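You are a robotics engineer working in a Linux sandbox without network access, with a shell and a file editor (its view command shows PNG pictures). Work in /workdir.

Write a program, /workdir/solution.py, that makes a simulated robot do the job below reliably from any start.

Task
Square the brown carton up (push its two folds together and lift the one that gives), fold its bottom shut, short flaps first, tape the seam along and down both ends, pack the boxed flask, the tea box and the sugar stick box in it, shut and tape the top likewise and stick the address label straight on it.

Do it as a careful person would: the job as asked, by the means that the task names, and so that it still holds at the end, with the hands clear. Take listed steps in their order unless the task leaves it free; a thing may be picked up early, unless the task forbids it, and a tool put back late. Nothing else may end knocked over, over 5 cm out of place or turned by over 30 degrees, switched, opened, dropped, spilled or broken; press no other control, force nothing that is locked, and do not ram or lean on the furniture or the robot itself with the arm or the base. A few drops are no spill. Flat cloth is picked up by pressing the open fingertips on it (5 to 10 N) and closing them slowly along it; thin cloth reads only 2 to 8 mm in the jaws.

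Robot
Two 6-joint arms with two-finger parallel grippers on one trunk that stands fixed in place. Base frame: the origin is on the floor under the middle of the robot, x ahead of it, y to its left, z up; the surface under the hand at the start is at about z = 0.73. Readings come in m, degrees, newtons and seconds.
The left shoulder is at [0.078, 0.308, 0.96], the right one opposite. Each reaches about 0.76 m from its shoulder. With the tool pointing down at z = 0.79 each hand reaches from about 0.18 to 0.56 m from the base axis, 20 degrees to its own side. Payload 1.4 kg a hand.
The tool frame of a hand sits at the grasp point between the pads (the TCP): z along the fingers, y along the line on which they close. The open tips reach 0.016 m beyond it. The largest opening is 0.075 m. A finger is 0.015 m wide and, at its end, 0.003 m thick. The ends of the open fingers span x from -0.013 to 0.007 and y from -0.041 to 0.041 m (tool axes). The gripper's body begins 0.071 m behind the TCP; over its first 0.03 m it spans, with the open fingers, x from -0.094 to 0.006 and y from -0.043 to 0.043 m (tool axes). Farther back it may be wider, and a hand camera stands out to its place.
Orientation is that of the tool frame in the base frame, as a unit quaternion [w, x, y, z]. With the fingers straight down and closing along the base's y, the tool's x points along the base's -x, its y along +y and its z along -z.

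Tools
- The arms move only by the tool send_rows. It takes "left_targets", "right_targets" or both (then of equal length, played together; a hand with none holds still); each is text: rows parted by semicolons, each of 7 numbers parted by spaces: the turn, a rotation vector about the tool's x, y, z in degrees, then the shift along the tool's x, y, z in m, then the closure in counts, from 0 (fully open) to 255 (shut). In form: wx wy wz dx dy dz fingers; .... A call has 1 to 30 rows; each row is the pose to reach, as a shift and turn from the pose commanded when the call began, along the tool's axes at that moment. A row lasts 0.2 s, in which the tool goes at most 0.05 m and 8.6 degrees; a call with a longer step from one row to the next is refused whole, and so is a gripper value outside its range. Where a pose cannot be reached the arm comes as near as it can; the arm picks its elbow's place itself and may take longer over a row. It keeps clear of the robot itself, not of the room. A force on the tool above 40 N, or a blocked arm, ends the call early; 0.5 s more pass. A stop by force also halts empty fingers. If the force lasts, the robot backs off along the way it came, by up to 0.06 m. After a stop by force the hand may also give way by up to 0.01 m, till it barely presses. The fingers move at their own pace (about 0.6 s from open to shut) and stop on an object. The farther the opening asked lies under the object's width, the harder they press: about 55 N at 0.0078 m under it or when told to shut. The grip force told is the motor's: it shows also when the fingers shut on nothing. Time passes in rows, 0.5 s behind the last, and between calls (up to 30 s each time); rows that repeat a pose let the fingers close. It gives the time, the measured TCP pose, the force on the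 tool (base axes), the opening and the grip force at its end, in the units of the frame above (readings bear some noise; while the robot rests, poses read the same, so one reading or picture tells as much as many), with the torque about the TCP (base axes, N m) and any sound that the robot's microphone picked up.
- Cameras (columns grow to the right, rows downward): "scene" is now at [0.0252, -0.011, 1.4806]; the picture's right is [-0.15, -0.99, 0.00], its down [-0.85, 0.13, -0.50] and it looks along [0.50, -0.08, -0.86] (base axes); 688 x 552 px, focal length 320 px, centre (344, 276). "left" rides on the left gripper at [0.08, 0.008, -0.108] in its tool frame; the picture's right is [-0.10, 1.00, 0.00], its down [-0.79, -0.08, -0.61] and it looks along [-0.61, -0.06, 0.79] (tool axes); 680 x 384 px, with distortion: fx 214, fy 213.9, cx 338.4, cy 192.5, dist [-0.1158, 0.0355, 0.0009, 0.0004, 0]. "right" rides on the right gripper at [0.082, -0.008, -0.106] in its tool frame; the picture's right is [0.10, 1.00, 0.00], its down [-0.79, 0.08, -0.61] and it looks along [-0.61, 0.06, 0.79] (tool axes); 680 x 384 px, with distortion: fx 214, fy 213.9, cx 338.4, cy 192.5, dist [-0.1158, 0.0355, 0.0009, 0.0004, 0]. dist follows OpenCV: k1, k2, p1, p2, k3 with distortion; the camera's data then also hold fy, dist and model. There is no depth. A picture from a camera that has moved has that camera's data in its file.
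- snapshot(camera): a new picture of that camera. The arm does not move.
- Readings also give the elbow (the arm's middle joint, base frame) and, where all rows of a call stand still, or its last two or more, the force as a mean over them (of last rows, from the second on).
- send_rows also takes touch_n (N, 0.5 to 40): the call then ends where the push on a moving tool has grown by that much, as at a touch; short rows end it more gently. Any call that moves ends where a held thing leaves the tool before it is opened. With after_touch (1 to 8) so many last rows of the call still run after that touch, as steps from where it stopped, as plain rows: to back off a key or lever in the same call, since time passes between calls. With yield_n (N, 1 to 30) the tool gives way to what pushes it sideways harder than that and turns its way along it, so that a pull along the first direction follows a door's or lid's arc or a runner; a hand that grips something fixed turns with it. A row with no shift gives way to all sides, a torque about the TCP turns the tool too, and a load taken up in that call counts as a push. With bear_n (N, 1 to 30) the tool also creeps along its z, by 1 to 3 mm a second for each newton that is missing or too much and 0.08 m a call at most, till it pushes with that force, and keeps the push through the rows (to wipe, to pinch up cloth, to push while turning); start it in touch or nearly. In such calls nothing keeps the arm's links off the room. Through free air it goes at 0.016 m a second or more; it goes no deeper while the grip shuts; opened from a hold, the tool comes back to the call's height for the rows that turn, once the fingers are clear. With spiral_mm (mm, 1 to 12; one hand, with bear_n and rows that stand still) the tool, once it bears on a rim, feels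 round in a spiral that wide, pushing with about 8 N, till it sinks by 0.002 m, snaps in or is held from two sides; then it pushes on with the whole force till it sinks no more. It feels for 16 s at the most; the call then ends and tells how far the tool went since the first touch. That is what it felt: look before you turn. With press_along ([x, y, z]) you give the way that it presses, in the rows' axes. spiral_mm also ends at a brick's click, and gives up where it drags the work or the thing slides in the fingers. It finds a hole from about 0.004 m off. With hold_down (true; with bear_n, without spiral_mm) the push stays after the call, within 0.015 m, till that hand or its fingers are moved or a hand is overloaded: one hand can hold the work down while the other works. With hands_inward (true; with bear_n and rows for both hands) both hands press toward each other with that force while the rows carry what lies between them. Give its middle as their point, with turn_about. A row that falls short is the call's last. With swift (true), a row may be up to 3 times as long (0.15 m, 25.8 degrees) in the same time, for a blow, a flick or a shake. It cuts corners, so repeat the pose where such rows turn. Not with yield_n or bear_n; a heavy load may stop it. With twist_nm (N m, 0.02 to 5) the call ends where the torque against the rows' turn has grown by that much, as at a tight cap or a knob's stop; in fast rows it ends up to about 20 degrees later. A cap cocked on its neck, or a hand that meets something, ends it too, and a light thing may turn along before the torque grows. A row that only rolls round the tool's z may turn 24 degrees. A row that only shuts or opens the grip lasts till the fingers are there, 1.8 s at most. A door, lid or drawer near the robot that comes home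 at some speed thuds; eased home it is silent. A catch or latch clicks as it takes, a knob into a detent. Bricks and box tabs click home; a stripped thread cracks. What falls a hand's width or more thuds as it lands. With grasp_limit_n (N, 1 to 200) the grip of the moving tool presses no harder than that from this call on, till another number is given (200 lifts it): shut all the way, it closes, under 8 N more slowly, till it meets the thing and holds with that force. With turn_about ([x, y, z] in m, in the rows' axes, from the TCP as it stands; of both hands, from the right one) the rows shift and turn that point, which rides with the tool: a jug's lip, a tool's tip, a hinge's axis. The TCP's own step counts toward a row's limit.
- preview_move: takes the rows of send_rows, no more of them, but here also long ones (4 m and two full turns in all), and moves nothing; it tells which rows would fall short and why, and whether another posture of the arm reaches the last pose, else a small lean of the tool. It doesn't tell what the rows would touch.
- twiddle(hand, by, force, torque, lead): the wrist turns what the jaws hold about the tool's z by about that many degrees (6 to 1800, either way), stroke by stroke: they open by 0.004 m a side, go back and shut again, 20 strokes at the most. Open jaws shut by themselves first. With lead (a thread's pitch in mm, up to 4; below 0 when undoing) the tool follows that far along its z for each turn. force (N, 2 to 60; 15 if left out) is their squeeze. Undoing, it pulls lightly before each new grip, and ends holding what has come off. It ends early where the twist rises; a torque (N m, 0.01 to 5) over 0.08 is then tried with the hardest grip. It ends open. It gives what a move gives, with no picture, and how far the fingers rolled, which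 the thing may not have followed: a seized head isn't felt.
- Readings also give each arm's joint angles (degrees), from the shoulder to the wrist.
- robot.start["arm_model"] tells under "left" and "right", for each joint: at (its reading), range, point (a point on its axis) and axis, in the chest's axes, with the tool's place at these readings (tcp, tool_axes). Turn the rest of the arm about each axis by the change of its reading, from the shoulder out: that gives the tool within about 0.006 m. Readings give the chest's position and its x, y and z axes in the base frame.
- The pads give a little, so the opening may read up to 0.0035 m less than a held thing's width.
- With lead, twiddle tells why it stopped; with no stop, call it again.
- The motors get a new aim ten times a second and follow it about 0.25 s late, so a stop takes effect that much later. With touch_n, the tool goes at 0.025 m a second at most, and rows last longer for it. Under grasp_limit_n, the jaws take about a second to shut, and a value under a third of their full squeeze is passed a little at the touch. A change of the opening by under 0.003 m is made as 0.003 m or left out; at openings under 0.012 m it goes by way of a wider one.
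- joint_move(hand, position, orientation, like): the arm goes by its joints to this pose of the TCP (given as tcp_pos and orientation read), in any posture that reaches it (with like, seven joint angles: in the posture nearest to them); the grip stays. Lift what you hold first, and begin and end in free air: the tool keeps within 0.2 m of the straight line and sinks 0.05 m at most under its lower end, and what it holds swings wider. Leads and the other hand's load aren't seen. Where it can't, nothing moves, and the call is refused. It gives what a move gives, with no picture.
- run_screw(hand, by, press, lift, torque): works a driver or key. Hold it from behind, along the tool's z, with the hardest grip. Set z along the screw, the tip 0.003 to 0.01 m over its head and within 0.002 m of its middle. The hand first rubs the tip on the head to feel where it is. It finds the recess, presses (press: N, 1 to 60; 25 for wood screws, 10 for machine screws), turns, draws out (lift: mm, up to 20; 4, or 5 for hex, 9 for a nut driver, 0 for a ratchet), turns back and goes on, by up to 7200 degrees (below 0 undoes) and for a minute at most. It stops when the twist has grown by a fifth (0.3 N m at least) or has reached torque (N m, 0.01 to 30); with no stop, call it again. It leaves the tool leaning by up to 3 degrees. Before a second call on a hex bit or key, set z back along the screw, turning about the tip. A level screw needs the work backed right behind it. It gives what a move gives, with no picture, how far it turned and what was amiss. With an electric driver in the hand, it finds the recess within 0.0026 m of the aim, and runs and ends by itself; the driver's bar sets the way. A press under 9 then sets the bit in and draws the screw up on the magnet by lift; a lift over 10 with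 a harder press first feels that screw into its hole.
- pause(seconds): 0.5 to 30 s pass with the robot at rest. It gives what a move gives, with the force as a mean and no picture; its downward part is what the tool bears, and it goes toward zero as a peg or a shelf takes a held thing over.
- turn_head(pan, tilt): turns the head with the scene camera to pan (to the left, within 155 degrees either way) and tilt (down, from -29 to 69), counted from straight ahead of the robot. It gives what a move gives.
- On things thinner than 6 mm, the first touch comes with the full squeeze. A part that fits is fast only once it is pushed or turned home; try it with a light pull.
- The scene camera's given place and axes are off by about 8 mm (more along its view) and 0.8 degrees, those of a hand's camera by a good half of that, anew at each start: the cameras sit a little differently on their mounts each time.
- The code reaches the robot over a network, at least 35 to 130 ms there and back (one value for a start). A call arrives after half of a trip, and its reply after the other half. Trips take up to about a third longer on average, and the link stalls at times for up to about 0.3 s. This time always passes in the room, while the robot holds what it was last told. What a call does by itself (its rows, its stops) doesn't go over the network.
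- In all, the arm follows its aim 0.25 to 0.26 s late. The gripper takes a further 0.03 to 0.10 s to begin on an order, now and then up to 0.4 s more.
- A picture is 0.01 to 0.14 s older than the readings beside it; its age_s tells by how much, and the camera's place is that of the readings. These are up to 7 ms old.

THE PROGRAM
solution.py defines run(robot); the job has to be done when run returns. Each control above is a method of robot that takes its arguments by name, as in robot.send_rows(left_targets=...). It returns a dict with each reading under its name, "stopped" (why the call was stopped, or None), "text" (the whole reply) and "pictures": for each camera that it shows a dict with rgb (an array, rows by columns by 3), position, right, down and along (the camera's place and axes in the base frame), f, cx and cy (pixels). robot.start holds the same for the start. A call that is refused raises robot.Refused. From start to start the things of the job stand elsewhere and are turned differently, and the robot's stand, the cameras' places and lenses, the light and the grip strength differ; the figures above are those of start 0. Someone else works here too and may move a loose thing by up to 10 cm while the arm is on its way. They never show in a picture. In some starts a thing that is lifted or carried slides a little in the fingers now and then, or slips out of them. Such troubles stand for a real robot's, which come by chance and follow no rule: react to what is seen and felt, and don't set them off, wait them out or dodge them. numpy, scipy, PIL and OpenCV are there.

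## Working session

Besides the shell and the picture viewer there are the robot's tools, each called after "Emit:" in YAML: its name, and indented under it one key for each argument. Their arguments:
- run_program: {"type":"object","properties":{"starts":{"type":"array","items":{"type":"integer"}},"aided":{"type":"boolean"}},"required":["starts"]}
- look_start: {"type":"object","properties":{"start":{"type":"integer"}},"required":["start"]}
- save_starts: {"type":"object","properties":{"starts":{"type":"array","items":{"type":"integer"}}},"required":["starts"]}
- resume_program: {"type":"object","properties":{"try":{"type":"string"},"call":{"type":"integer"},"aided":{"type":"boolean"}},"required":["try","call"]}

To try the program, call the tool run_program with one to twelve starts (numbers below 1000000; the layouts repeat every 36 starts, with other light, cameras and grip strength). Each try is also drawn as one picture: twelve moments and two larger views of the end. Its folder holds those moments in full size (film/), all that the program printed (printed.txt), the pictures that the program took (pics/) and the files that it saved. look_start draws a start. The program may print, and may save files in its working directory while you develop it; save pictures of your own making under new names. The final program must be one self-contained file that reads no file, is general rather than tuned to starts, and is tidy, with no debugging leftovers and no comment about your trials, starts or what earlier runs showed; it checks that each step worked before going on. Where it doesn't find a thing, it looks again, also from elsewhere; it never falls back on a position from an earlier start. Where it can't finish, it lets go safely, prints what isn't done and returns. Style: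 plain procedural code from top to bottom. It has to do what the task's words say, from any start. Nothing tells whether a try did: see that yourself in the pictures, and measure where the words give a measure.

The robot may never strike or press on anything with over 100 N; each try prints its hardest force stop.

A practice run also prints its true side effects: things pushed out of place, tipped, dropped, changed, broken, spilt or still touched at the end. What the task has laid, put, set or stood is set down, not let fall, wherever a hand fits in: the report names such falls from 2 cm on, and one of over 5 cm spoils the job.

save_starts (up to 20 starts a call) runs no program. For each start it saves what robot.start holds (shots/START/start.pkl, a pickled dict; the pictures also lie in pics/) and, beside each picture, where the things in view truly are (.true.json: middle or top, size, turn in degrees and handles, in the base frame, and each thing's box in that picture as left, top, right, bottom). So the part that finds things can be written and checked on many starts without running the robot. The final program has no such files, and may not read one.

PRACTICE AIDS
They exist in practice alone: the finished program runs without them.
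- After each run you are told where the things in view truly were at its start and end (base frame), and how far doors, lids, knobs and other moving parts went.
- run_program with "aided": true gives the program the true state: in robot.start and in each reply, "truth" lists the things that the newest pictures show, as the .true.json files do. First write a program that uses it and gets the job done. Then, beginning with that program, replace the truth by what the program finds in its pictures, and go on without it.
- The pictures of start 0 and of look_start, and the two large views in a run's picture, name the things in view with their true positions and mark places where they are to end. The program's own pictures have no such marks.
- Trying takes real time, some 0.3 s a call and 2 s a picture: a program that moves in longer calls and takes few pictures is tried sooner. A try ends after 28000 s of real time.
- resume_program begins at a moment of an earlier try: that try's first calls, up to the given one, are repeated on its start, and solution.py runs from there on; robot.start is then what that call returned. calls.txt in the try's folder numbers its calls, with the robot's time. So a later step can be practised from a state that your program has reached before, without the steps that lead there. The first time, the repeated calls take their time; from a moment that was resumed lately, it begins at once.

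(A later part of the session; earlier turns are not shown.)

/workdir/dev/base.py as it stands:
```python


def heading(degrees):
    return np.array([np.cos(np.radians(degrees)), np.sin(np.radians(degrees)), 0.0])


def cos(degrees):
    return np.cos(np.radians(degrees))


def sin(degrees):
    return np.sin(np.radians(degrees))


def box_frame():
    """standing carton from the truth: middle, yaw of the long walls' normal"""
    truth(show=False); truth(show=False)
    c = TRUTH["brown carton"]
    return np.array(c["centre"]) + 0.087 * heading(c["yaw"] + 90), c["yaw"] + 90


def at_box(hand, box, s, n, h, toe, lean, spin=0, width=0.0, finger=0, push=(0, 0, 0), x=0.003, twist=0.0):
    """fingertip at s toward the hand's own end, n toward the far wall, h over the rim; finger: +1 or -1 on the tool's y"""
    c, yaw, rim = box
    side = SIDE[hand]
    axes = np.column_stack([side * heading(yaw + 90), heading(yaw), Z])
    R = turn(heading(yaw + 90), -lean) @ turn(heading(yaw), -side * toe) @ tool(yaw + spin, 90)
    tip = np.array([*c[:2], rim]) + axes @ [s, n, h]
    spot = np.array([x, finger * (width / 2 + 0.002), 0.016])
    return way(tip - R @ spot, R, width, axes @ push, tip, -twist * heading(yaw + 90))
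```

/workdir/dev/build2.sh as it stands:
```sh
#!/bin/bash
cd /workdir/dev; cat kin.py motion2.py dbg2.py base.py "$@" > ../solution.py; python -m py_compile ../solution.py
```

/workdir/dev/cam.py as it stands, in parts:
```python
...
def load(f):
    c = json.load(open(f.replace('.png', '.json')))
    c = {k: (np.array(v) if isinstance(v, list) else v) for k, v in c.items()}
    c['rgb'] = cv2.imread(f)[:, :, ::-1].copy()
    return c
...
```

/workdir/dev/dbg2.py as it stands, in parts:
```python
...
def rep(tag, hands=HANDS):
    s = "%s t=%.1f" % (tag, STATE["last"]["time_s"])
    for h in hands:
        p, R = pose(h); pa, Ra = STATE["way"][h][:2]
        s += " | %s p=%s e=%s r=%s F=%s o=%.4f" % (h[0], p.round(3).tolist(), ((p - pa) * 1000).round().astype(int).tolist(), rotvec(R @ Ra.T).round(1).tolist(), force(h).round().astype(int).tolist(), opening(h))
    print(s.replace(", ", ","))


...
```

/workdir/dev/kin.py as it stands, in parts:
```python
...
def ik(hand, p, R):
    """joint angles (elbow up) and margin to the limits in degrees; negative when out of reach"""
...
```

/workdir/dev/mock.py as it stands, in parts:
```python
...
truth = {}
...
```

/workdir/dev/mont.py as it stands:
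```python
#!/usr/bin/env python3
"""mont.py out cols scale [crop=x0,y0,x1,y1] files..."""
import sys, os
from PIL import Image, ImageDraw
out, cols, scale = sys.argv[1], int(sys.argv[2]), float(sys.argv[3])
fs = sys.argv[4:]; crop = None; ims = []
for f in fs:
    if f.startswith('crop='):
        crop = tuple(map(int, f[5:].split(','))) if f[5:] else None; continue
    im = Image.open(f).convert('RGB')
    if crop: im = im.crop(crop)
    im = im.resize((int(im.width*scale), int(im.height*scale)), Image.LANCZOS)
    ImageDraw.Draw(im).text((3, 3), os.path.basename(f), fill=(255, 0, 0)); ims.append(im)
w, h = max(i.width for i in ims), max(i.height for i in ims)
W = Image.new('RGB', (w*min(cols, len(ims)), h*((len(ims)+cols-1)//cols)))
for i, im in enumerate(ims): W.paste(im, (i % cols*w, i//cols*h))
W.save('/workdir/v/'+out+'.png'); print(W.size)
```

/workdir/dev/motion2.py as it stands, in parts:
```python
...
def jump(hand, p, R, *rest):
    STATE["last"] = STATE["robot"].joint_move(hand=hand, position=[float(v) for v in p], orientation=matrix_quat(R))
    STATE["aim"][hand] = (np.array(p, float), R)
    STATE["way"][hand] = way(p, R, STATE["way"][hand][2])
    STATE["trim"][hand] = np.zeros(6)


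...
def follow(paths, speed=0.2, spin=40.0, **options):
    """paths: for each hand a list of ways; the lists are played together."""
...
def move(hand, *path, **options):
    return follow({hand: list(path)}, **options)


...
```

```bash
cd /workdir
cd dev; cat > t.py <<'EOF'
exec(open('kin.py').read()); exec(open('motion2.py').read()); exec(open('base.py').read())
def worst(hand, box, side, toe, s, spin, phis=(15,35,55,70)):
    out=[]
    for phi in phis:
        w = at_box(hand, box, s, side*(0.085-0.055*sin(phi)), 0.055*cos(phi), toe, side*phi, spin)
        q,m = ik(hand,w[0],w[1]); out.append(m)
    return min(out)
for rim in (0.917,0.835):
  for c in ((0.42,-0.12),(0.48,-0.12),(0.45,-0.2)):
    print('rim',rim,c)
    for name,hand,side in (('L far','left',1),('L near','left',-1),('R far','right',1),('R near','right',-1)):
        line=[]
        for yaw in (-45,-30,-15,0,15,30,45,60,75):
            best=max((worst(hand,(np.array(c),yaw,rim),side,toe,0.085,spin),toe,spin) for toe in (20,30,40,50,60,70) for spin in (-90,90))
            line.append('%d:%d/%d%s'%(yaw,best[0],best[1],'+' if best[2]>0 else '-'))
        print('  ',name,'  '.join(line))
EOF
python t.py
```

```text
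rim 0.917 (0.42, -0.12)
   L far -45:-85/20-  -30:-47/30+  -15:28/60-  0:39/40-  15:42/40-  30:39/50-  45:37/60-  60:28/70-  75:10/70-
   L near -45:-119/70+  -30:-64/70+  -15:-34/70+  0:5/70-  15:20/70-  30:30/60-  45:40/50-  60:45/40-  75:39/40-
   R far -45:23/20+  -30:21/20+  -15:26/60-  0:29/40-  15:18/20+  30:6/20+  45:-12/20+  60:-29/20+  75:-56/20+
   R near -45:16/70+  -30:6/60+  -15:-9/70-  0:-27/70-  15:-45/70-  30:-66/50-  45:-78/70-  60:-115/20+  75:-112/20+
rim 0.917 (0.48, -0.12)
   L far -45:-130/20-  -30:-97/20+  -15:-18/70-  0:35/60-  15:44/40-  30:45/40-  45:37/60-  60:34/70-  75:17/70-
   L near -45:-175/70+  -30:-105/70+  -15:-56/70+  0:4/70-  15:17/70-  30:34/70-  45:37/60-  60:45/40-  75:44/40-
   R far -45:30/30+  -30:31/20+  -15:27/20+  0:21/30-  15:1/20+  30:-24/20+  45:-50/20+  60:-72/20+  75:-90/20+
   R near -45:18/70+  -30:4/70+  -15:-16/70-  0:-39/70-  15:-66/50-  30:-82/70-  45:-138/70-  60:-169/20+  75:-164/20+
rim 0.917 (0.45, -0.2)
   L far -45:-151/20-  -30:-101/60-  -15:-6/70-  0:37/60-  15:42/50-  30:47/50-  45:38/60-  60:28/70-  75:11/70-
   L near -45:-179/70+  -30:-107/70+  -15:-34/70+  0:10/70-  15:27/70-  30:37/60-  45:46/50-  60:43/50-  75:37/60-
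   R far -45:22/20+  -30:23/60-  -15:28/50-  0:19/20+  15:8/20+  30:-7/20+  45:-25/20+  60:-59/20+  75:-54/20+
   R near -45:9/60+  -30:-4/70-  -15:-24/70-  0:-41/70-  15:-66/40-  30:-69/70-  45:-115/20+  60:-113/20+  75:-103/20+
rim 0.835 (0.42, -0.12)
   L far -45:-53/20-  -30:-17/40-  -15:24/30-  0:36/20-  15:37/20-  30:36/40-  45:29/50-  60:19/60-  75:10/70-
   L near -45:-125/70+  -30:-56/70+  -15:-26/70+  0:5/70-  15:20/70-  30:27/60-  45:30/40-  60:39/30-  75:39/20-
   R far -45:23/20+  -30:17/20+  -15:12/70-  0:25/50-  15:29/30-  30:18/20-  45:-7/20+  60:-29/20+  75:-52/30+
   R near -45:15/40+  -30:10/60+  -15:3/70-  0:-17/70-  15:-37/70-  30:-59/60-  45:-85/70-  60:-112/20+  75:-109/20+
rim 0.835 (0.48, -0.12)
   L far -45:-101/20-  -30:-67/30-  -15:2/70-  0:27/40-  15:38/30-  30:37/40-  45:36/50-  60:26/60-  75:17/70-
   L near -45:-180/70+  -30:-111/70+  -15:-47/70+  0:4/70-  15:17/70-  30:26/60-  45:36/50-  60:37/40-  75:38/30-
   R far -45:29/20+  -30:26/20+  -15:18/70-  0:28/40-  15:23/20+  30:7/20+  45:-17/20+  60:-40/20+  75:-59/20+
   R near -45:14/40+  -30:9/60+  -15:-5/70-  0:-31/70-  15:-58/60-  30:-89/70-  45:-144/70-  60:-166/20+  75:-161/20+
rim 0.835 (0.45, -0.2)
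   L far -45:-123/20-  -30:-77/50-  -15:13/70-  0:27/50-  15:38/40-  30:37/40-  45:34/60-  60:28/70-  75:11/70-
   L near -45:-184/70+  -30:-111/70+  -15:-26/70+  0:10/70-  15:27/70-  30:35/60-  45:36/50-  60:38/40-  75:27/50-
   R far -45:18/20+  -30:10/20+  -15:22/50-  0:29/30-  15:22/20-  30:-4/20+  45:-25/20+  60:-56/30+  75:-54/20+
   R near -45:11/50+  -30:8/70-  -15:-13/70-  0:-33/70-  15:-58/50-  30:-76/70-  45:-112/20+  60:-110/20+  75:-100/20+
```

```bash
cd /workdir/dev; cat > flaps.py <<'EOF'


def long_flaps(box, goal_yaw):
    L = lambda *a, **k: at_box("left", box, *a, **k)
    R = lambda *a, **k: at_box("right", box, *a, **k)
    def rolled(side, phi, toe, width=0.0, down=4, twist=0.45, out=0.0, rise=0.0, lean=None):
        r = 0.06
        return L(0.092 + out, side * (0.085 - r * sin(phi) + 0.002 * cos(phi)), r * cos(phi) + 0.002 * sin(phi) + rise, toe,
                 side * (phi if lean is None else lean), -90, width, push=(0, 0, -down), twist=side * twist)
    def press(h, f, n=0.008):
        return R(0.01, n, h, 30, 8, -90, 0.075, push=(0, 0, -f), x=-0.013)
    jump("left", *rolled(1, 0, 55, rise=0.05, lean=20))
    jump("right", *R(-0.058, -0.02, 0.12, 38, 15, -90, x=-0.013))
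    move("right", R(-0.058, -0.03, 0.07, 38, 6, -90, x=-0.013), R(-0.058, -0.036, 0.04, 38, 3, -90, x=-0.013), speed=0.06, grasp_limit_n=200)
    move("right", R(-0.058, -0.036, -0.016, 38, 3, -90, push=(0, 0, -5), x=-0.013), speed=0.05)
    move("left", rolled(1, 0, 55, 0.06, 0, 0, 0.01, 0.04, 18), rolled(1, 0, 55, 0.06, 0, 0, lean=10), speed=0.06)
    move("left", rolled(1, 3, 55, 0, 0, 0, lean=10), grasp_limit_n=45)
    move("left", *[rolled(1, phi, 55) for phi in (20, 35, 45, 55)], speed=0.05, spin=20); truth()
    move("right", R(-0.04, -0.036, 0.06, 38, 6, -90, x=-0.013), R(0.01, -0.02, 0.11, 34, 12, -90, x=-0.013), speed=0.08)
    box = (box[0], goal_yaw, box[2])
    for side, toe in ((1, 55), (-1, 66)):
        if side < 0:
            move("left", rolled(1, 0, 60, 0.06, 0, 0, 0.07, 0.02), rolled(-1, 0, toe, 0.06, 0, 0, 0.07, 0.02), rolled(-1, 0, toe, 0.06, 0, 0), speed=0.1)
            move("left", rolled(-1, 0, toe, 0, 0, 0), grasp_limit_n=45); truth()
            move("left", *[rolled(side, phi, toe) for phi in (15, 30, 45)], speed=0.05, spin=20); truth()
        move("left", rolled(side, 55, toe), rolled(side, 66, toe), speed=0.05, spin=20); rep("66", ["left"]); truth()
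        move("right", press(0.11, 0), press(0.06, 0), speed=0.1)
        follow({"right": [press(0.03, 0), press(0.018, 7)], "left": [rolled(side, 66, toe), rolled(side, 66, toe, 0, 1, 0.1)]}, speed=0.05); rep("taken"); truth()
        move("left", rolled(side, 66, toe, 0.016, 0, 0), rolled(side, 66, toe, 0.016, 0, 0), rolled(side, 66, toe, 0.016, 0, 0, 0.06), speed=0.08); truth()
        move("right", press(0.004, 11 if side > 0 else 18), speed=0.05); rep("flat", ["right"]); truth()
        if side > 0:
            move("right", press(0.03, 3), press(0.11, 0), speed=0.08); truth()
    def hold(h, f):
        return L(0.095, 0, h, 35, 0, -90, 0.03, push=(0, 0, -f), x=-0.013)
    move("left", L(0.16, 0, 0.06, 50, -20, -90, 0.03), hold(0.05, 0), hold(0.015, 0), speed=0.1)
    follow({"left": [hold(0.004, 14)], "right": [press(0.004, 3)]}, speed=0.05)
    move("right", press(0.06, 0), R(0.1, 0, 0.13, 20, 25, -90, 0.075), speed=0.1); rep("held"); truth()
EOF
cat > ex18.py <<'EOF'


def main(robot):
    c, yaw = box_frame(); print(c, yaw)
    long_flaps((c, yaw, 0.917), 12)
EOF
./build2.sh flaps.py ex18.py; python mock.py ../runs/039_start22 | grep -v "T:" | cut -c1-200; cat mock.py
```

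```text
dry run ok
"""dry run: python mock.py runs/NNN  (kinematics only, truth frozen at that run's last snapshots)"""
import sys, pickle, runpy, numpy as np
ns = runpy.run_path("/workdir/solution.py", init_globals={"MOCK": True})
LOG, SHOTS = pickle.load(open(sys.argv[1] + '/log.pkl', 'rb'))
truth = {}
for _, last, seen in SHOTS: truth.update(seen)
class Refused(Exception): pass
class Robot:
    Refused = Refused
    def __init__(s):
        s.start = dict(last, truth=list(truth.values())); s.r = dict(s.start, stopped=None, text='', pictures={c: None for c in ('scene', 'left', 'right')})
    def joint_move(s, hand, position, orientation):
        q, m = ns['ik'](hand, np.array(position), ns['quat_matrix'](orientation))
        if m < 1: print('JUMP UNREACHABLE', hand, np.round(position, 3), q.round(), round(m, 1), 'line', sys._getframe(2).f_lineno)
        s.r = dict(s.r, **{hand + '_tcp_pos': position, hand + '_orientation': orientation}); return s.r
    def send_rows(s, left_targets=None, right_targets=None, **k):
        for hand, t in (('left', left_targets), ('right', right_targets)):
            if t:
                row = [float(x) for x in t.split(';')[-1].split()]
                R = ns['quat_matrix'](s.r[hand + '_orientation'])
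                s.r = dict(s.r, **{hand + '_tcp_pos': list(s.r[hand + '_tcp_pos'] + R @ row[3:6]), hand + '_orientation': ns['matrix_quat'](R @ ns['Rot'].from_rotvec(np.radians(row[:3])).as_matrix())})
        return s.r
    def __getattr__(s, n): return lambda **k: s.r
import io, contextlib, os
os.chdir('/tmp')
out = io.StringIO()
try:
    with contextlib.redirect_stdout(out): ns['run'](Robot())
finally:
    print('\n'.join(l for l in out.getvalue().splitlines() if 'REACH' in l)[:3000] or 'dry run ok')
```

Emit:
resume_program:
  try: "039_start22"
  call: 102
  aided: true

```text
start 22: the program ran to its end; ended at 195 s after 40 calls; force stops 0; side effects: wp carton left is still touched; wp carton left bottom is still touched; wp carton back bottom is still touched; picture: runs/049_start22/film.png
truly, at the start (base frame, m): brown carton middle [0.445, -0.163, 0.732], turned -85.0 degrees; boxed flask middle [0.38, 0.192, 0.757], turned -95.0 degrees; brown carton inside top [0.401, -0.167, 0.818], turned -85.0 degrees; tea box middle [0.498, 0.166, 0.751], turned -114.0 degrees; sugar stick box middle [0.627, 0.003, 0.747], turned 144.0 degrees; address label middle [0.614, 0.207, 0.805], turned -104.0 degrees; brown carton left bottom flap middle [0.353, -0.136, 0.739], turned to 0.0 degrees (shut 90.0, open 0.0); brown carton front bottom flap middle [0.352, -0.171, 0.732], turned to 0.0 degrees (shut 90.0, open 0.0); brown carton left wall middle [0.442, -0.128, 0.739], turned to 2.0 degrees (shut 90.0, open 0.0); brown carton back bottom flap middle [0.366, -0.34, 0.742], turned to 0.0 degrees (shut 90.0, open 0.0); brown carton left top flap middle [0.532, -0.12, 0.739], turned to 0.0 degrees (shut 90.0, open 0.0); brown carton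 back wall middle [0.459, -0.332, 0.742], turned to 178.0 degrees (shut 90.0, open 0.0); brown carton front top flap middle [0.539, -0.155, 0.732], turned to 0.0 degrees (shut 90.0, open 0.0); brown carton back top flap middle [0.553, -0.324, 0.742], turned to 0.0 degrees (shut 90.0, open 0.0)
truly, at the end (base frame, m): brown carton middle [0.33, -0.142, 0.866], turned -77.0 degrees; boxed flask middle [0.392, 0.387, 0.757], turned 174.0 degrees; brown carton inside top [0.415, -0.122, 0.911], turned -77.0 degrees; tea box middle [0.491, 0.168, 0.751], turned -120.0 degrees; sugar stick box middle [0.491, 0.302, 0.747], turned 177.0 degrees; address label middle [0.608, 0.232, 0.805], turned -118.0 degrees; brown carton left bottom flap middle [0.397, -0.049, 0.915], turned to 87.8 degrees (shut 90.0, open 0.0); brown carton left wall middle [0.389, -0.007, 0.866], turned to 87.7 degrees (shut 90.0, open 0.0); brown carton back bottom flap middle [0.462, -0.119, 0.931], turned to 69.9 degrees (shut 90.0, open 0.0); brown carton right bottom flap middle [0.435, -0.202, 0.913], turned to 89.3 degrees (shut 90.0, open 0.0); brown carton left top flap middle [0.389, -0.007, 0.776], turned to 0.0 degrees (shut 90.0, open 0.0); brown carton back wall middle [0.501, -0.11, 0.866], turned to 92.3 degrees (shut 90.0, open 0.0); brown carton front bottom flap middle [0.326, -0.143, 0.96], turned to -7.1 degrees (shut 90.0, open 0.0); brown carton right wall middle [0.443, -0.245, 0.866], turned to 87.7 degrees (shut 90.0, open 0.0); brown carton back top flap middle [0.495, -0.111, 0.772], turned to 8.0 degrees (shut 90.0, open 0.0); brown carton front top flap middle [0.331, -0.141, 0.773], turned to 1.8 degrees (shut 90.0, open 0.0)
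truly, parts that move: brown carton left bottom flap turns from 90 (shut) to 0 (open) degrees: 0 at the start, 0 to 108.8 on the way, 87.8 at the end; brown carton front bottom flap turns from 90 (shut) to 0 (open) degrees: 0 at the start, -20.7 to 0 on the way, -7.1 at the end; brown carton left wall turns from 90 (shut) to 0 (open) degrees: 2 at the start, 2 to 89.6 on the way, 87.7 at the end; brown carton back bottom flap turns from 90 (shut) to 0 (open) degrees: 0 at the start, -1.4 to 76.6 on the way, 69.9 at the end; brown carton left top flap turns from 90 (shut) to 0 (open) degrees: 0 at the start, 0 to 0 on the way, 0 at the end; brown carton back wall turns from 90 (shut) to 0 (open) degrees: 178 at the start, 90.4 to 178 on the way, 92.3 at the end; brown carton front top flap turns from 90 (shut) to 0 (open) degrees: 0 at the start, -6.4 to 1.9 on the way, 1.8 at the end; brown carton back top flap turns from 90 (shut) to 0 (open) degrees: 0 at the start, 0 to 12.1 on the way, 8 at the end
[ 0.435  -0.1105  0.866 ] 1.0
   T: kb=55 kt=1 fb=-7 lb=108 lw=89 rb=102 ([0.349, -0.111, 0.866], -90.0, 89)
66 t=157.0 | l p=[0.43,-0.01,0.955] e=[-3,-5,7] r=[-2.8,1.4,-1.1] F=[-2,0,11] o=0.0028
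   T: kb=62 kt=1 fb=-18 ft=-6 lb=87 lw=88 rb=88 ([0.343, -0.129, 0.866], -82.0, 84)
taken t=160.9 | l p=[0.43,-0.012,0.952] e=[-4,-6,4] r=[-3.1,2.2,-1.0] F=[-1,3,3] o=0.0028 | r p=[0.443,-0.118,0.955] e=[1,-2,0] r=[-1.1,-0.9,0.3] F=[0,1,9] o=0.0750
   T: kb=63 kt=1 fb=-20 ft=-1 lb=87 lw=88 rb=88 ([0.34, -0.129, 0.866], -82.0, 86)
   T: kb=52 kt=1 fb=-6 lb=86 lw=88 rb=88 ([0.327, -0.136, 0.866], -78.0, 90)
flat t=164.3 | r p=[0.448,-0.123,0.941] e=[6,-7,0] r=[-2.9,-1.9,-0.4] F=[-1,0,11] o=0.0750
   T: kb=58 kt=4 fb=-6 lb=86 lw=88 rb=88 ([0.331, -0.135, 0.866], -78.0, 90)
   T: kb=34 fb=-6 ft=1 lb=83 lw=88 rb=88 ([0.319, -0.133, 0.866], -80.0, 90)
   T: kb=33 fb=-7 ft=1 lb=83 lw=88 rb=88 ([0.317, -0.137, 0.866], -78.0, 90)
   T: kb=33 fb=-7 ft=1 lb=83 lw=88 rb=88 ([0.317, -0.137, 0.866], -78.0, 90)
66 t=178.8 | l p=[0.383,-0.01,0.932] e=[-8,2,-15] r=[3.1,5.8,0.6] F=[-1,2,2] o=0.0000
   T: kb=33 fb=-7 ft=1 lb=83 lw=88 rb=88 ([0.317, -0.137, 0.866], -79.0, 90)
taken t=182.7 | l p=[0.386,-0.01,0.936] e=[-5,2,-11] r=[1.6,2.9,0.3] F=[3,0,-2] o=0.0000 | r p=[0.439,-0.124,0.95] e=[-3,-8,-5] r=[-3.6,0.3,-0.4] F=[-1,0,7] o=0.0750
   T: kb=48 kt=4 fb=-7 ft=1 lb=85 lw=87 rb=88 ([0.322, -0.14, 0.868], -77.0, 90)
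   T: kb=50 kt=3 fb=-7 lb=85 lw=87 rb=88 ([0.324, -0.143, 0.866], -77.0, 90)
flat t=186.8 | r p=[0.451,-0.125,0.935] e=[10,-9,-6] r=[-4.0,-3.3,-0.3] F=[0,-1,17] o=0.0750
   T: kb=60 kt=11 fb=-7 lb=86 lw=87 rb=89 ([0.336, -0.14, 0.867], -77.0, 91)
held t=195.2 | l p=[0.402,0.012,0.924] e=[-9,10,-3] r=[2.3,2.1,0.6] F=[0,2,15] o=0.0300 | r p=[0.451,-0.217,1.057] e=[-1,1,-2] r=[0.2,0.8,0.1] F=[4,-2,1] o=0.0750
   T: kb=69 kt=8 fb=-7 ft=1 lb=87 lw=87 rb=89 ([0.33, -0.142, 0.866], -77.0, 90)
```

```bash
cd /workdir; ls runs/049_start22/pics | grep png | tr '\n' ' '; python dev/mont.py out 3 2.0 crop=200,70,480,320 $(ls runs/049_start22/pics/*scene.png | sed -n '4,12p')
```

```text
131_scene.png 132_scene.png 133_scene.png 142_scene.png 145_scene.png 148_scene.png 150_scene.png 152_scene.png 154_scene.png 157_scene.png 159_scene.png 161_scene.png 164_scene.png 166_scene.png 168_scene.png 172_scene.png (1680, 1500)
```

View /workdir/v/out.png

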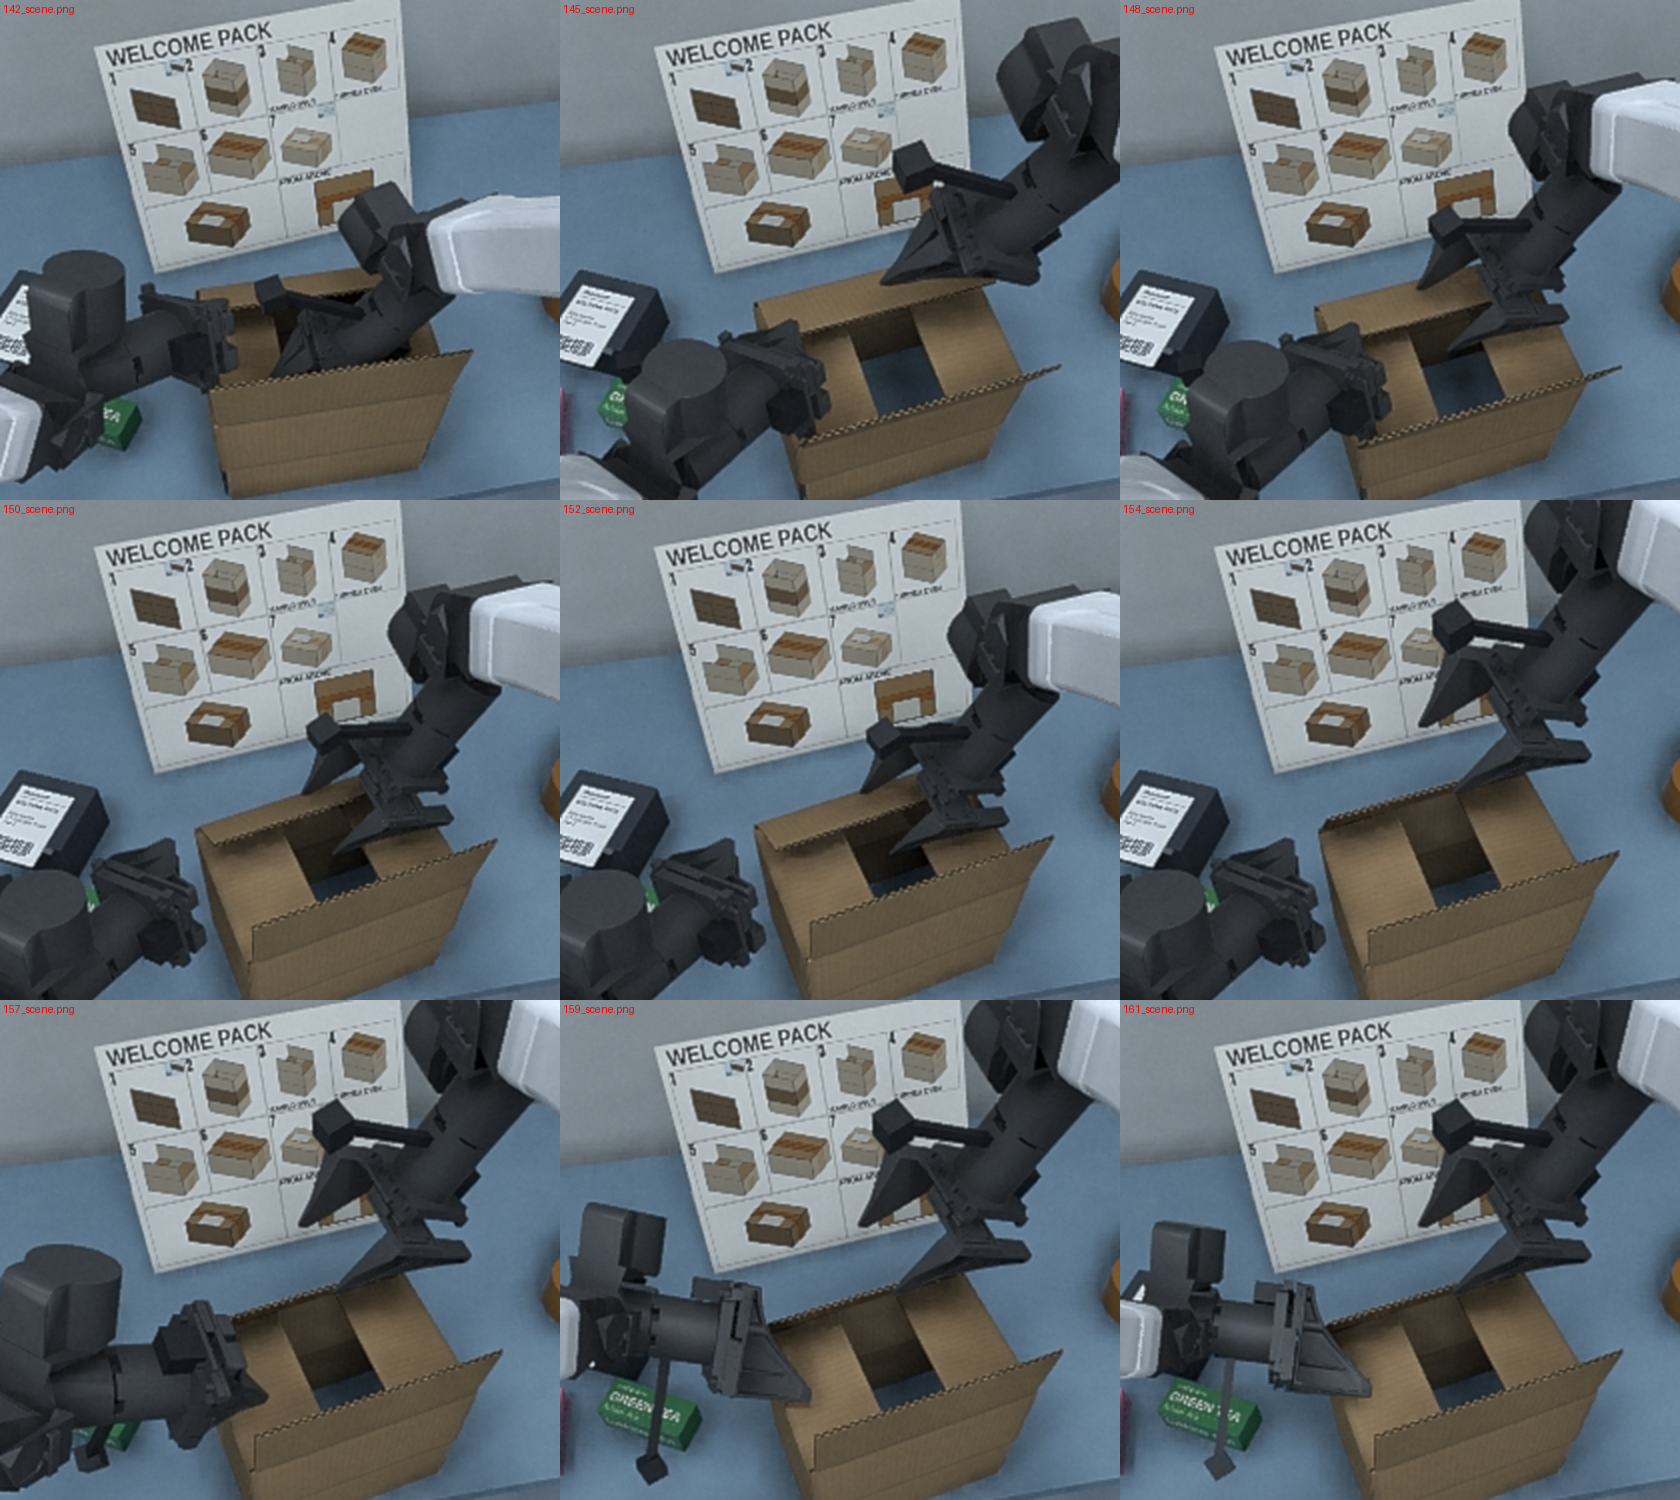

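```bash
cd /workdir
ls v; ls runs/022_start22/pics | grep png | tr '\n' ' '; ls runs/016_start22/pics | grep png | tr '\n' ' '
```

```text
a.png
b.png
out.png
starts0.png
starts1.png
starts2.png
top0.png
top1.png
058_scene.png 064_left.png 066_left.png 069_left.png 073_left.png 075_left.png 078_left.png 082_left.png 084_left.png 087_left.png 042_scene.png 043_scene.png 046_right.png 050_right.png 051_scene.png 054_right.png 055_scene.png 057_left.png 
```

```bash
cd /workdir/dev; cat > flaps.py <<'EOF'


def long_flaps(box, goal_yaw):
    L = lambda *a, **k: at_box("left", box, *a, **k)
    R = lambda *a, **k: at_box("right", box, *a, **k)
    def rolled(side, phi, width=0.0, down=4, twist=0.45, out=0.0, rise=0.0, lean=None):
        r = 0.062
        return L(0.092 + out, side * (0.085 - r * sin(phi) + 0.002 * cos(phi)), r * cos(phi) + 0.002 * sin(phi) + rise, 70,
                 side * (phi if lean is None else lean), -90, width, push=(0, 0, -down), twist=side * twist)
    def press(h, f, n=0.022):
        return R(0.01, n, h, 30, 0, -90, push=(0, -0.2 * f, -f), x=-0.013)
    jump("left", *rolled(1, 0, out=0.06, rise=0.03))
    jump("right", *R(-0.058, -0.02, 0.12, 38, 15, -90, x=-0.013))
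    move("right", R(-0.058, -0.03, 0.07, 38, 6, -90, x=-0.013), R(-0.058, -0.036, 0.04, 38, 3, -90, x=-0.013), speed=0.06, grasp_limit_n=200)
    move("right", R(-0.058, -0.036, -0.016, 38, 3, -90, push=(0, 0, -5), x=-0.013), speed=0.05)
    move("left", rolled(1, 0, 0.06, 0, 0, 0.05, 0.01), rolled(1, 0, 0.06, 0, 0), speed=0.06)
    move("left", rolled(1, 0, 0, 0, 0), grasp_limit_n=50)
    move("left", *[rolled(1, phi) for phi in (15, 30, 42, 52)], speed=0.05, spin=20); truth()
    move("right", R(-0.04, -0.036, 0.06, 38, 6, -90, x=-0.013), R(0.01, -0.02, 0.11, 34, 12, -90, x=-0.013), speed=0.08)
    box = (box[0], goal_yaw, box[2])
    move("left", rolled(1, 55), rolled(1, 66), rolled(1, 77), speed=0.05, spin=20); rep("77", ["left"]); truth()
    move("right", press(0.1, 0), press(0.04, 0), speed=0.1)
    follow({"right": [press(0.022, 0), press(0.016, 7)], "left": [rolled(1, 77), rolled(1, 77, 0, 1, 0.1)]}, speed=0.05); rep("taken"); truth()
    move("left", rolled(1, 77, 0.014, 0, 0), rolled(1, 77, 0.014, 0, 0), rolled(1, 77, 0.014, 0, 0, 0.06), speed=0.08); truth()
    move("right", press(0.006, 8), speed=0.05); rep("flat", ["right"]); truth()
    c, yaw = box_frame(); print(c, yaw); box = (c, yaw, box[2])
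    move("left", rolled(1, 0, 0.06, 0, 0, 0.06, 0.02), rolled(-1, 0, 0.06, 0, 0, 0.06, 0.01), rolled(-1, 0, 0.06, 0, 0, -0.005), speed=0.1)
    move("left", rolled(-1, 0, 0, 0, 0, -0.005), grasp_limit_n=50); truth()
    move("left", *[rolled(-1, phi, down=2, out=-0.005) for phi in (15, 30, 45)], speed=0.05, spin=20); truth()
    move("left", *[rolled(-1, phi, down=4, out=-0.005) for phi in (55, 66, 77)], speed=0.05, spin=20); rep("77", ["left"]); truth()
    move("right", press(0.03, 2), R(0.1, 0, 0.13, 20, 25, -90, 0.075), speed=0.08); rep("held"); truth(); truth("right")
EOF
./build2.sh flaps.py ex18.py; python mock.py ../runs/039_start22 | cut -c1-200
```

```text
REACH right (np.float64(-5.951045427807173), 2) 6 [ 0.4579 -0.1125  1.0374] [ 9.2478 39.6403 47.9966 93.951  60.0381 86.8229]
```

```bash
cd /workdir/dev; sed -i 's/return R(0.01, n, h, 30, 0, -90, push/return R(0.01, n, h, 32, np.interp(h, [0.02, 0.1], [0, 12]), -90, push/' flaps.py; ./build2.sh flaps.py ex18.py; python mock.py ../runs/039_start22 | cut -c1-200; cd ..; python dev/mont.py out 2 1.3 runs/016_start22/pics/046_right.png runs/016_start22/pics/057_left.png runs/022_start22/pics/064_left.png runs/022_start22/pics/078_left.png
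```

```text
dry run ok
(1768, 998)
```

View /workdir/v/out.png

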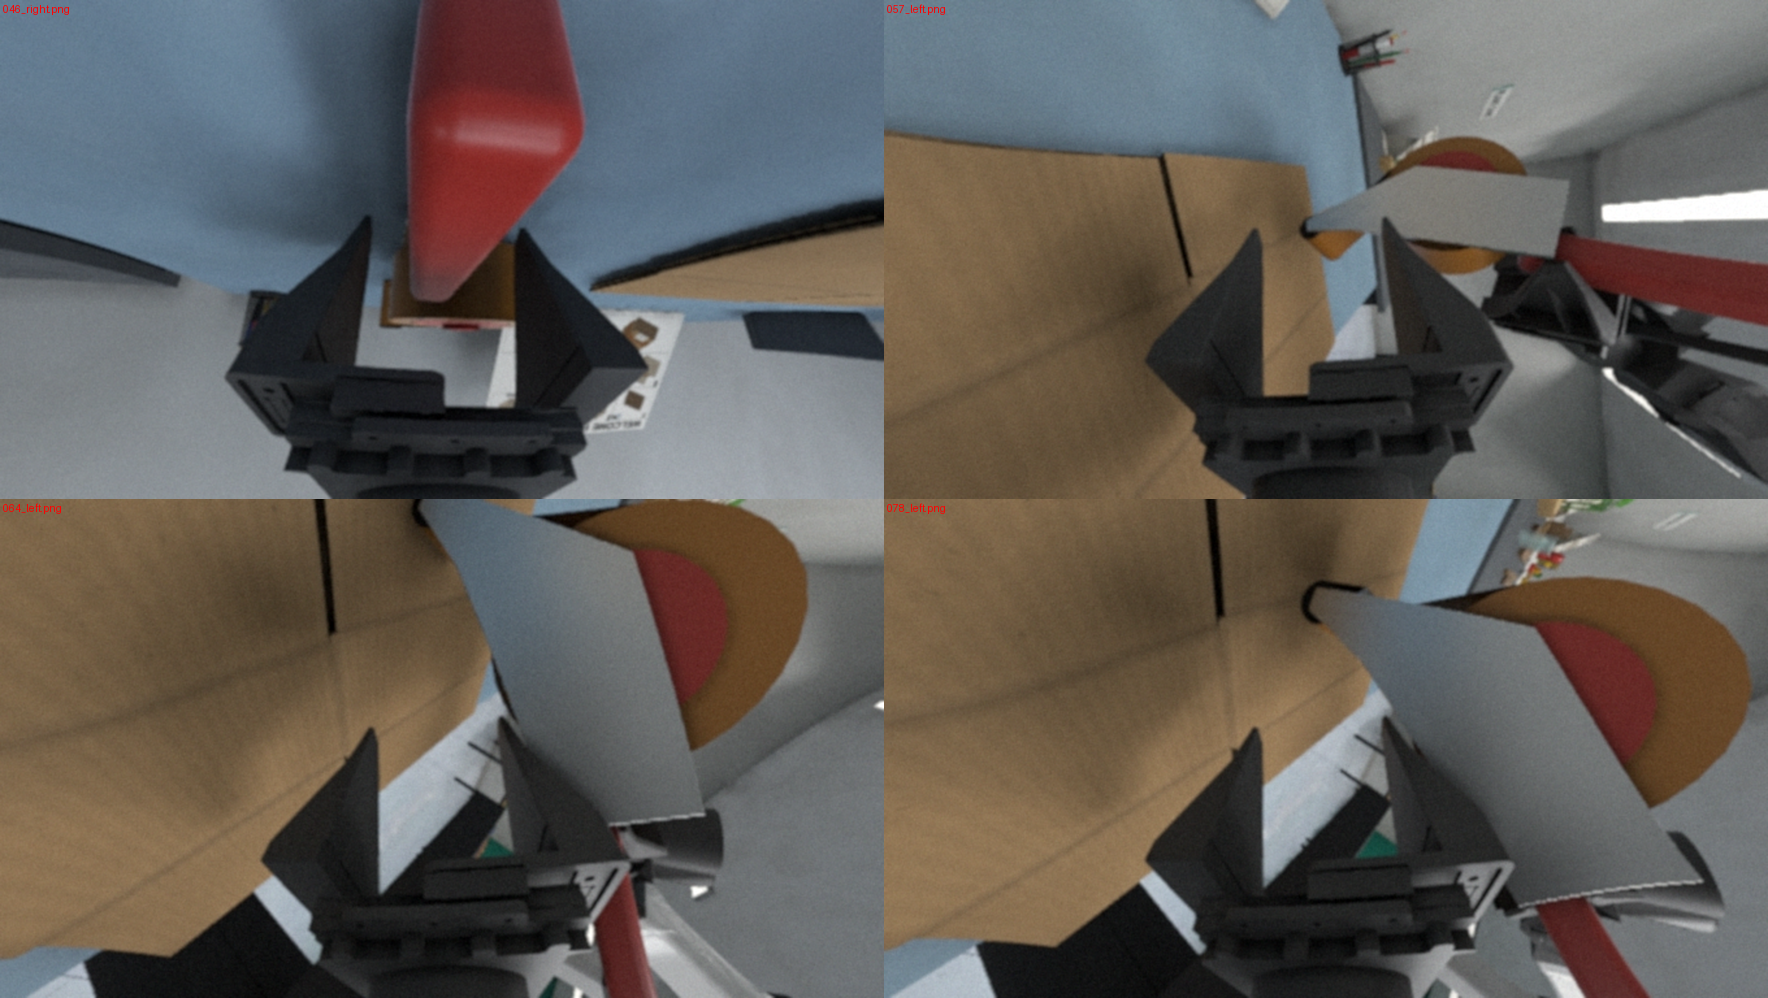

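Emit:
resume_program:
  try: "039_start22"
  call: 102
  aided: true

```text
start 22: the program ran to its end; ended at 181 s after 32 calls; force stops 0; side effects: wp carton front bottom is still touched; wp carton back bottom is still touched; picture: runs/050_start22/film.png
truly, at the start (base frame, m): brown carton middle [0.445, -0.163, 0.732], turned -85.0 degrees; boxed flask middle [0.38, 0.192, 0.757], turned -95.0 degrees; brown carton inside top [0.401, -0.167, 0.818], turned -85.0 degrees; tea box middle [0.498, 0.166, 0.751], turned -114.0 degrees; sugar stick box middle [0.627, 0.003, 0.747], turned 144.0 degrees; address label middle [0.614, 0.207, 0.805], turned -104.0 degrees; brown carton left bottom flap middle [0.353, -0.136, 0.739], turned to 0.0 degrees (shut 90.0, open 0.0); brown carton front bottom flap middle [0.352, -0.171, 0.732], turned to 0.0 degrees (shut 90.0, open 0.0); brown carton left wall middle [0.442, -0.128, 0.739], turned to 2.0 degrees (shut 90.0, open 0.0); brown carton back bottom flap middle [0.366, -0.34, 0.742], turned to 0.0 degrees (shut 90.0, open 0.0); brown carton left top flap middle [0.532, -0.12, 0.739], turned to 0.0 degrees (shut 90.0, open 0.0); brown carton back wall middle [0.459, -0.332, 0.742], turned to 178.0 degrees (shut 90.0, open 0.0); brown carton front top flap middle [0.539, -0.155, 0.732], turned to 0.0 degrees (shut 90.0, open 0.0); brown carton back top flap middle [0.553, -0.324, 0.742], turned to 0.0 degrees (shut 90.0, open 0.0)
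truly, at the end (base frame, m): brown carton middle [0.339, -0.13, 0.866], turned -81.0 degrees; boxed flask middle [0.392, 0.387, 0.757], turned 174.0 degrees; brown carton inside top [0.425, -0.117, 0.911], turned -81.0 degrees; tea box middle [0.491, 0.168, 0.751], turned -120.0 degrees; sugar stick box middle [0.491, 0.302, 0.747], turned 177.0 degrees; address label middle [0.608, 0.232, 0.805], turned -118.0 degrees; brown carton left bottom flap middle [0.413, -0.039, 0.914], turned to 89.4 degrees (shut 90.0, open 0.0); brown carton left wall middle [0.406, 0.004, 0.866], turned to 90.2 degrees (shut 90.0, open 0.0); brown carton front bottom flap middle [0.38, -0.124, 0.928], turned to 75.0 degrees (shut 90.0, open 0.0); brown carton back bottom flap middle [0.468, -0.11, 0.921], turned to 84.7 degrees (shut 90.0, open 0.0); brown carton right bottom flap middle [0.436, -0.194, 0.914], turned to 89.4 degrees (shut 90.0, open 0.0); brown carton back wall middle [0.51, -0.103, 0.866], turned to 89.8 degrees (shut 90.0, open 0.0); brown carton left top flap middle [0.406, 0.004, 0.777], turned to 0.0 degrees (shut 90.0, open 0.0); brown carton right wall middle [0.443, -0.237, 0.866], turned to 90.2 degrees (shut 90.0, open 0.0); brown carton front top flap middle [0.34, -0.13, 0.773], turned to 2.0 degrees (shut 90.0, open 0.0); brown carton back top flap middle [0.512, -0.103, 0.773], turned to -1.7 degrees (shut 90.0, open 0.0)
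truly, parts that move: brown carton left bottom flap turns from 90 (shut) to 0 (open) degrees: 0 at the start, 0 to 108.4 on the way, 89.4 at the end; brown carton front bottom flap turns from 90 (shut) to 0 (open) degrees: 0 at the start, -4.7 to 75 on the way, 75 at the end; brown carton left wall turns from 90 (shut) to 0 (open) degrees: 2 at the start, 2 to 90.2 on the way, 90.2 at the end; brown carton back bottom flap turns from 90 (shut) to 0 (open) degrees: 0 at the start, -1.4 to 90.3 on the way, 84.7 at the end; brown carton left top flap turns from 90 (shut) to 0 (open) degrees: 0 at the start, 0 to 0 on the way, 0 at the end; brown carton back wall turns from 90 (shut) to 0 (open) degrees: 178 at the start, 89.8 to 178 on the way, 89.8 at the end; brown carton front top flap turns from 90 (shut) to 0 (open) degrees: 0 at the start, -1 to 2 on the way, 2 at the end; brown carton back top flap turns from 90 (shut) to 0 (open) degrees: 0 at the start, -1.7 to 1.3 on the way, -1.7 at the end
[ 0.435  -0.1105  0.866 ] 1.0
   T: kb=54 kt=1 fb=-1 lb=108 lw=88 rb=101 ([0.349, -0.111, 0.867], -89.0, 90)
77 t=157.8 | l p=[0.427,-0.004,0.926] e=[-3,-1,-8] r=[0.2,2.1,-0.7] F=[0,-1,2] o=0.0028
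   T: kb=79 kt=1 fb=-1 ft=-1 lb=89 lw=88 rb=89 ([0.342, -0.129, 0.868], -80.0, 90)
taken t=161.5 | l p=[0.427,-0.003,0.927] e=[-2,1,-8] r=[0.2,2.0,-0.5] F=[-1,1,0] o=0.0028 | r p=[0.455,-0.119,0.948] e=[-3,-6,-5] r=[-2.0,0.8,-0.0] F=[-2,0,6] o=0.0000
   T: kb=80 kt=1 fb=-1 lb=89 lw=88 rb=89 ([0.341, -0.129, 0.868], -80.0, 90)
   T: kb=79 kt=1 fb=-1 lb=88 lw=88 rb=89 ([0.341, -0.128, 0.866], -80.0, 90)
flat t=164.5 | r p=[0.452,-0.118,0.936] e=[-6,-5,-7] r=[-2.2,2.0,0.3] F=[-1,-1,7] o=0.0000
   T: kb=90 fb=-1 lb=90 lw=88 rb=90 ([0.339, -0.129, 0.866], -80.0, 90)
[ 0.4247 -0.1139  0.866 ] 10.0
   T: kb=90 fb=-4 lb=89 lw=89 rb=89 ([0.342, -0.128, 0.866], -81.0, 90)
   T: kb=90 fb=39 lb=90 lw=90 rb=90 ([0.341, -0.13, 0.866], -81.0, 90)
77 t=177.3 | l p=[0.39,-0.014,0.939] e=[0,3,4] r=[0.7,3.8,-0.3] F=[2,2,6] o=0.0025
   T: kb=90 kt=-1 fb=75 ft=2 lb=90 lw=90 rb=90 ([0.339, -0.13, 0.866], -81.0, 90)
held t=180.6 | l p=[0.39,-0.014,0.939] e=[0,3,4] r=[0.6,3.7,-0.2] F=[1,1,8] o=0.0025 | r p=[0.438,-0.222,1.058] e=[1,0,-1] r=[0.0,0.5,0.1] F=[1,1,2] o=0.0750
   T: kb=84 kt=-1 fb=75 ft=2 lb=89 lw=90 rb=89 ([0.339, -0.13, 0.866], -81.0, 90)
   T: kb=84 kt=-1 fb=75 ft=2 lb=89 lw=90 rb=89 ([0.339, -0.13, 0.866], -81.0, 90)
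```

```bash
cd /workdir
tail -5 runs/050_start22/calls.txt; cat dev/ex4.py | head -40; cat dev/cam.py; python - <<'EOF'
import json
t=json.load(open('/workdir/shots/22/pics/000_scene.true.json'))
print([ (x['name']) for x in (t if isinstance(t,list) else t['things'])])
EOF
```

```text
130 177.3 s send_rows
131 177.4 s snapshot
132 180.6 s send_rows
133 180.8 s snapshot
134 180.9 s snapshot


def main(robot):
    truth()
    c = TRUTH["brown carton"]
    u = turn(Z, c["yaw"] + 90) @ X; v = np.cross(Z, u)
    fl = np.array(c["centre"]) + 0.12 * v; fl[2] = 0.73
    fr = fl - 0.41 * v
    down = turn(v, -20) @ frame(-Z, x=-u)
    RL = turn(u, -47) @ down
    tipl = np.array([0, 0, 0.016])
    pl = fl + 0.018 * v - RL @ tipl
    spot = np.array([0.007, 0, 0.006])
    def right(A, length, tilt, lean, f, up=0.0):
        d = -np.cos(np.radians(tilt)) * v + np.sin(np.radians(tilt)) * Z
        R = turn(u, -lean) @ frame(-Z, x=v)
        C = A + length * d
        return leaning("right", C - R @ spot, R, -f * d + up * Z, C)
    RR = frame(-Z, x=v)
    pr = fr - 0.02 * v - RR @ [0.007, 0, 0.016]
    jump("left", pl + 0.1 * Z, RL); jump("right", pr + 0.1 * Z, RR)
    follow({"left": [(pl + 0.02 * Z, RL, 255)], "right": [(pr + 0.02 * Z, RR, 60)]}, grasp_limit_n=200)
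    follow({"left": [(pl - 0.006 * Z, RL)], "right": [(pr - 0.004 * Z, RR)]}, speed=0.03); rep("touch")
    pl[2] = pose("left")[0][2]; pr[2] = pose("right")[0][2]
    follow({"left": [leaning("left", pl - 0.018 * v, RL, -4 * v - 4 * Z)], "right": [leaning("right", pr + 0.02 * v, RR, 6 * v - 1 * Z)]}, speed=0.04); rep("push")
    pl = pose("left")[0]; p, R = pose("right")
    A = p + R @ spot + 0.41 * v
    print("A", A, fl)
    follow({"left": [leaning("left", pl, RL, -4 * v - 4 * Z)], "right": [right(A, 0.41, t, t, 6, 0.4) for t in (5, 10, 15, 20, 25, 30)]}, speed=0.1); rep("tilt", ["right"]); truth()
    for f in (6, 9, 12, 15, 18, 21, 25):
        follow({"left": [leaning("left", pl, RL, -0.3 * f * v - (3 + 0.2 * f) * Z)], "right": [right(A, 0.41, 30, 45, f, 0.4)]}, speed=0.06); rep("f %d" % f, ["right"]); truth()
        if TRUTH["left wall"]["now"] > 10:
            break
    def arc(a):
        x, z = 0.237 + 0.167 * np.cos(np.radians(a)), 0.167 * np.sin(np.radians(a))
        tilt = np.degrees(np.arctan2(z, x))
        return right(A, np.hypot(x, z), tilt, min(tilt, 30), 3)
    for a in (70, 90, 105):
        follow({"left": [leaning("left", pl, RL, -2 * v - 3 * Z)], "right": [arc(a)]}, speed=0.06); rep("arc %d" % a, ["right"]); truth()
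    move("left", (pl + 0.06 * v + 0.03 * Z, RL), (pl + 0.2 * v + 0.15 * Z, RL)); truth()
import json, numpy as np, cv2
def load(f):
    c = json.load(open(f.replace('.png', '.json')))
    c = {k: (np.array(v) if isinstance(v, list) else v) for k, v in c.items()}
    c['rgb'] = cv2.imread(f)[:, :, ::-1].copy()
    return c
def project(c, P):
    d = np.asarray(P, float) - c['position']
    z = d @ c['along']; x = d @ c['right'] / z; y = d @ c['down'] / z
    if 'dist' in c:
        k1, k2, p1, p2, _ = c['dist']; r = x*x + y*y; k = 1 + k1*r + k2*r*r
        x, y = x*k + 2*p1*x*y + p2*(r + 2*x*x), y*k + p1*(r + 2*y*y) + 2*p2*x*y
    return np.stack([c['cx'] + c['f']*x, c['cy'] + c.get('fy', c['f'])*y], -1)
def ray(c, uv):
    uv = np.asarray(uv, float).reshape(-1, 1, 2)
    K = np.array([[c['f'], 0, c['cx']], [0, c.get('fy', c['f']), c['cy']], [0, 0, 1]])
    n = cv2.undistortPoints(uv, K, np.array(c.get('dist', np.zeros(5)), float)).reshape(-1, 2)
    return c['along'] + n[:, :1]*c['right'] + n[:, 1:]*c['down']
def onz(c, uv, z):
    d = ray(c, uv); return c['position'] + d*((z - c['position'][2])/d[:, 2:])
def rect(c, o, u, v, ur, vr, res):
    a, b = np.meshgrid(np.arange(ur[0], ur[1], res), np.arange(vr[1], vr[0], -res))
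    P = np.asarray(o) + a[..., None]*u + b[..., None]*v
    m = project(c, P).astype(np.float32)
    return cv2.remap(c['rgb'], m[..., 0], m[..., 1], cv2.INTER_CUBIC)
['brown carton', 'boxed flask', 'brown carton inside', 'tea box', 'sugar stick box', 'address label', 'brown carton left bottom flap', 'brown carton front bottom flap', 'brown carton left wall', 'brown carton back bottom flap', 'brown carton left top flap', 'brown carton back wall', 'brown carton front top flap', 'brown carton back top flap']
```

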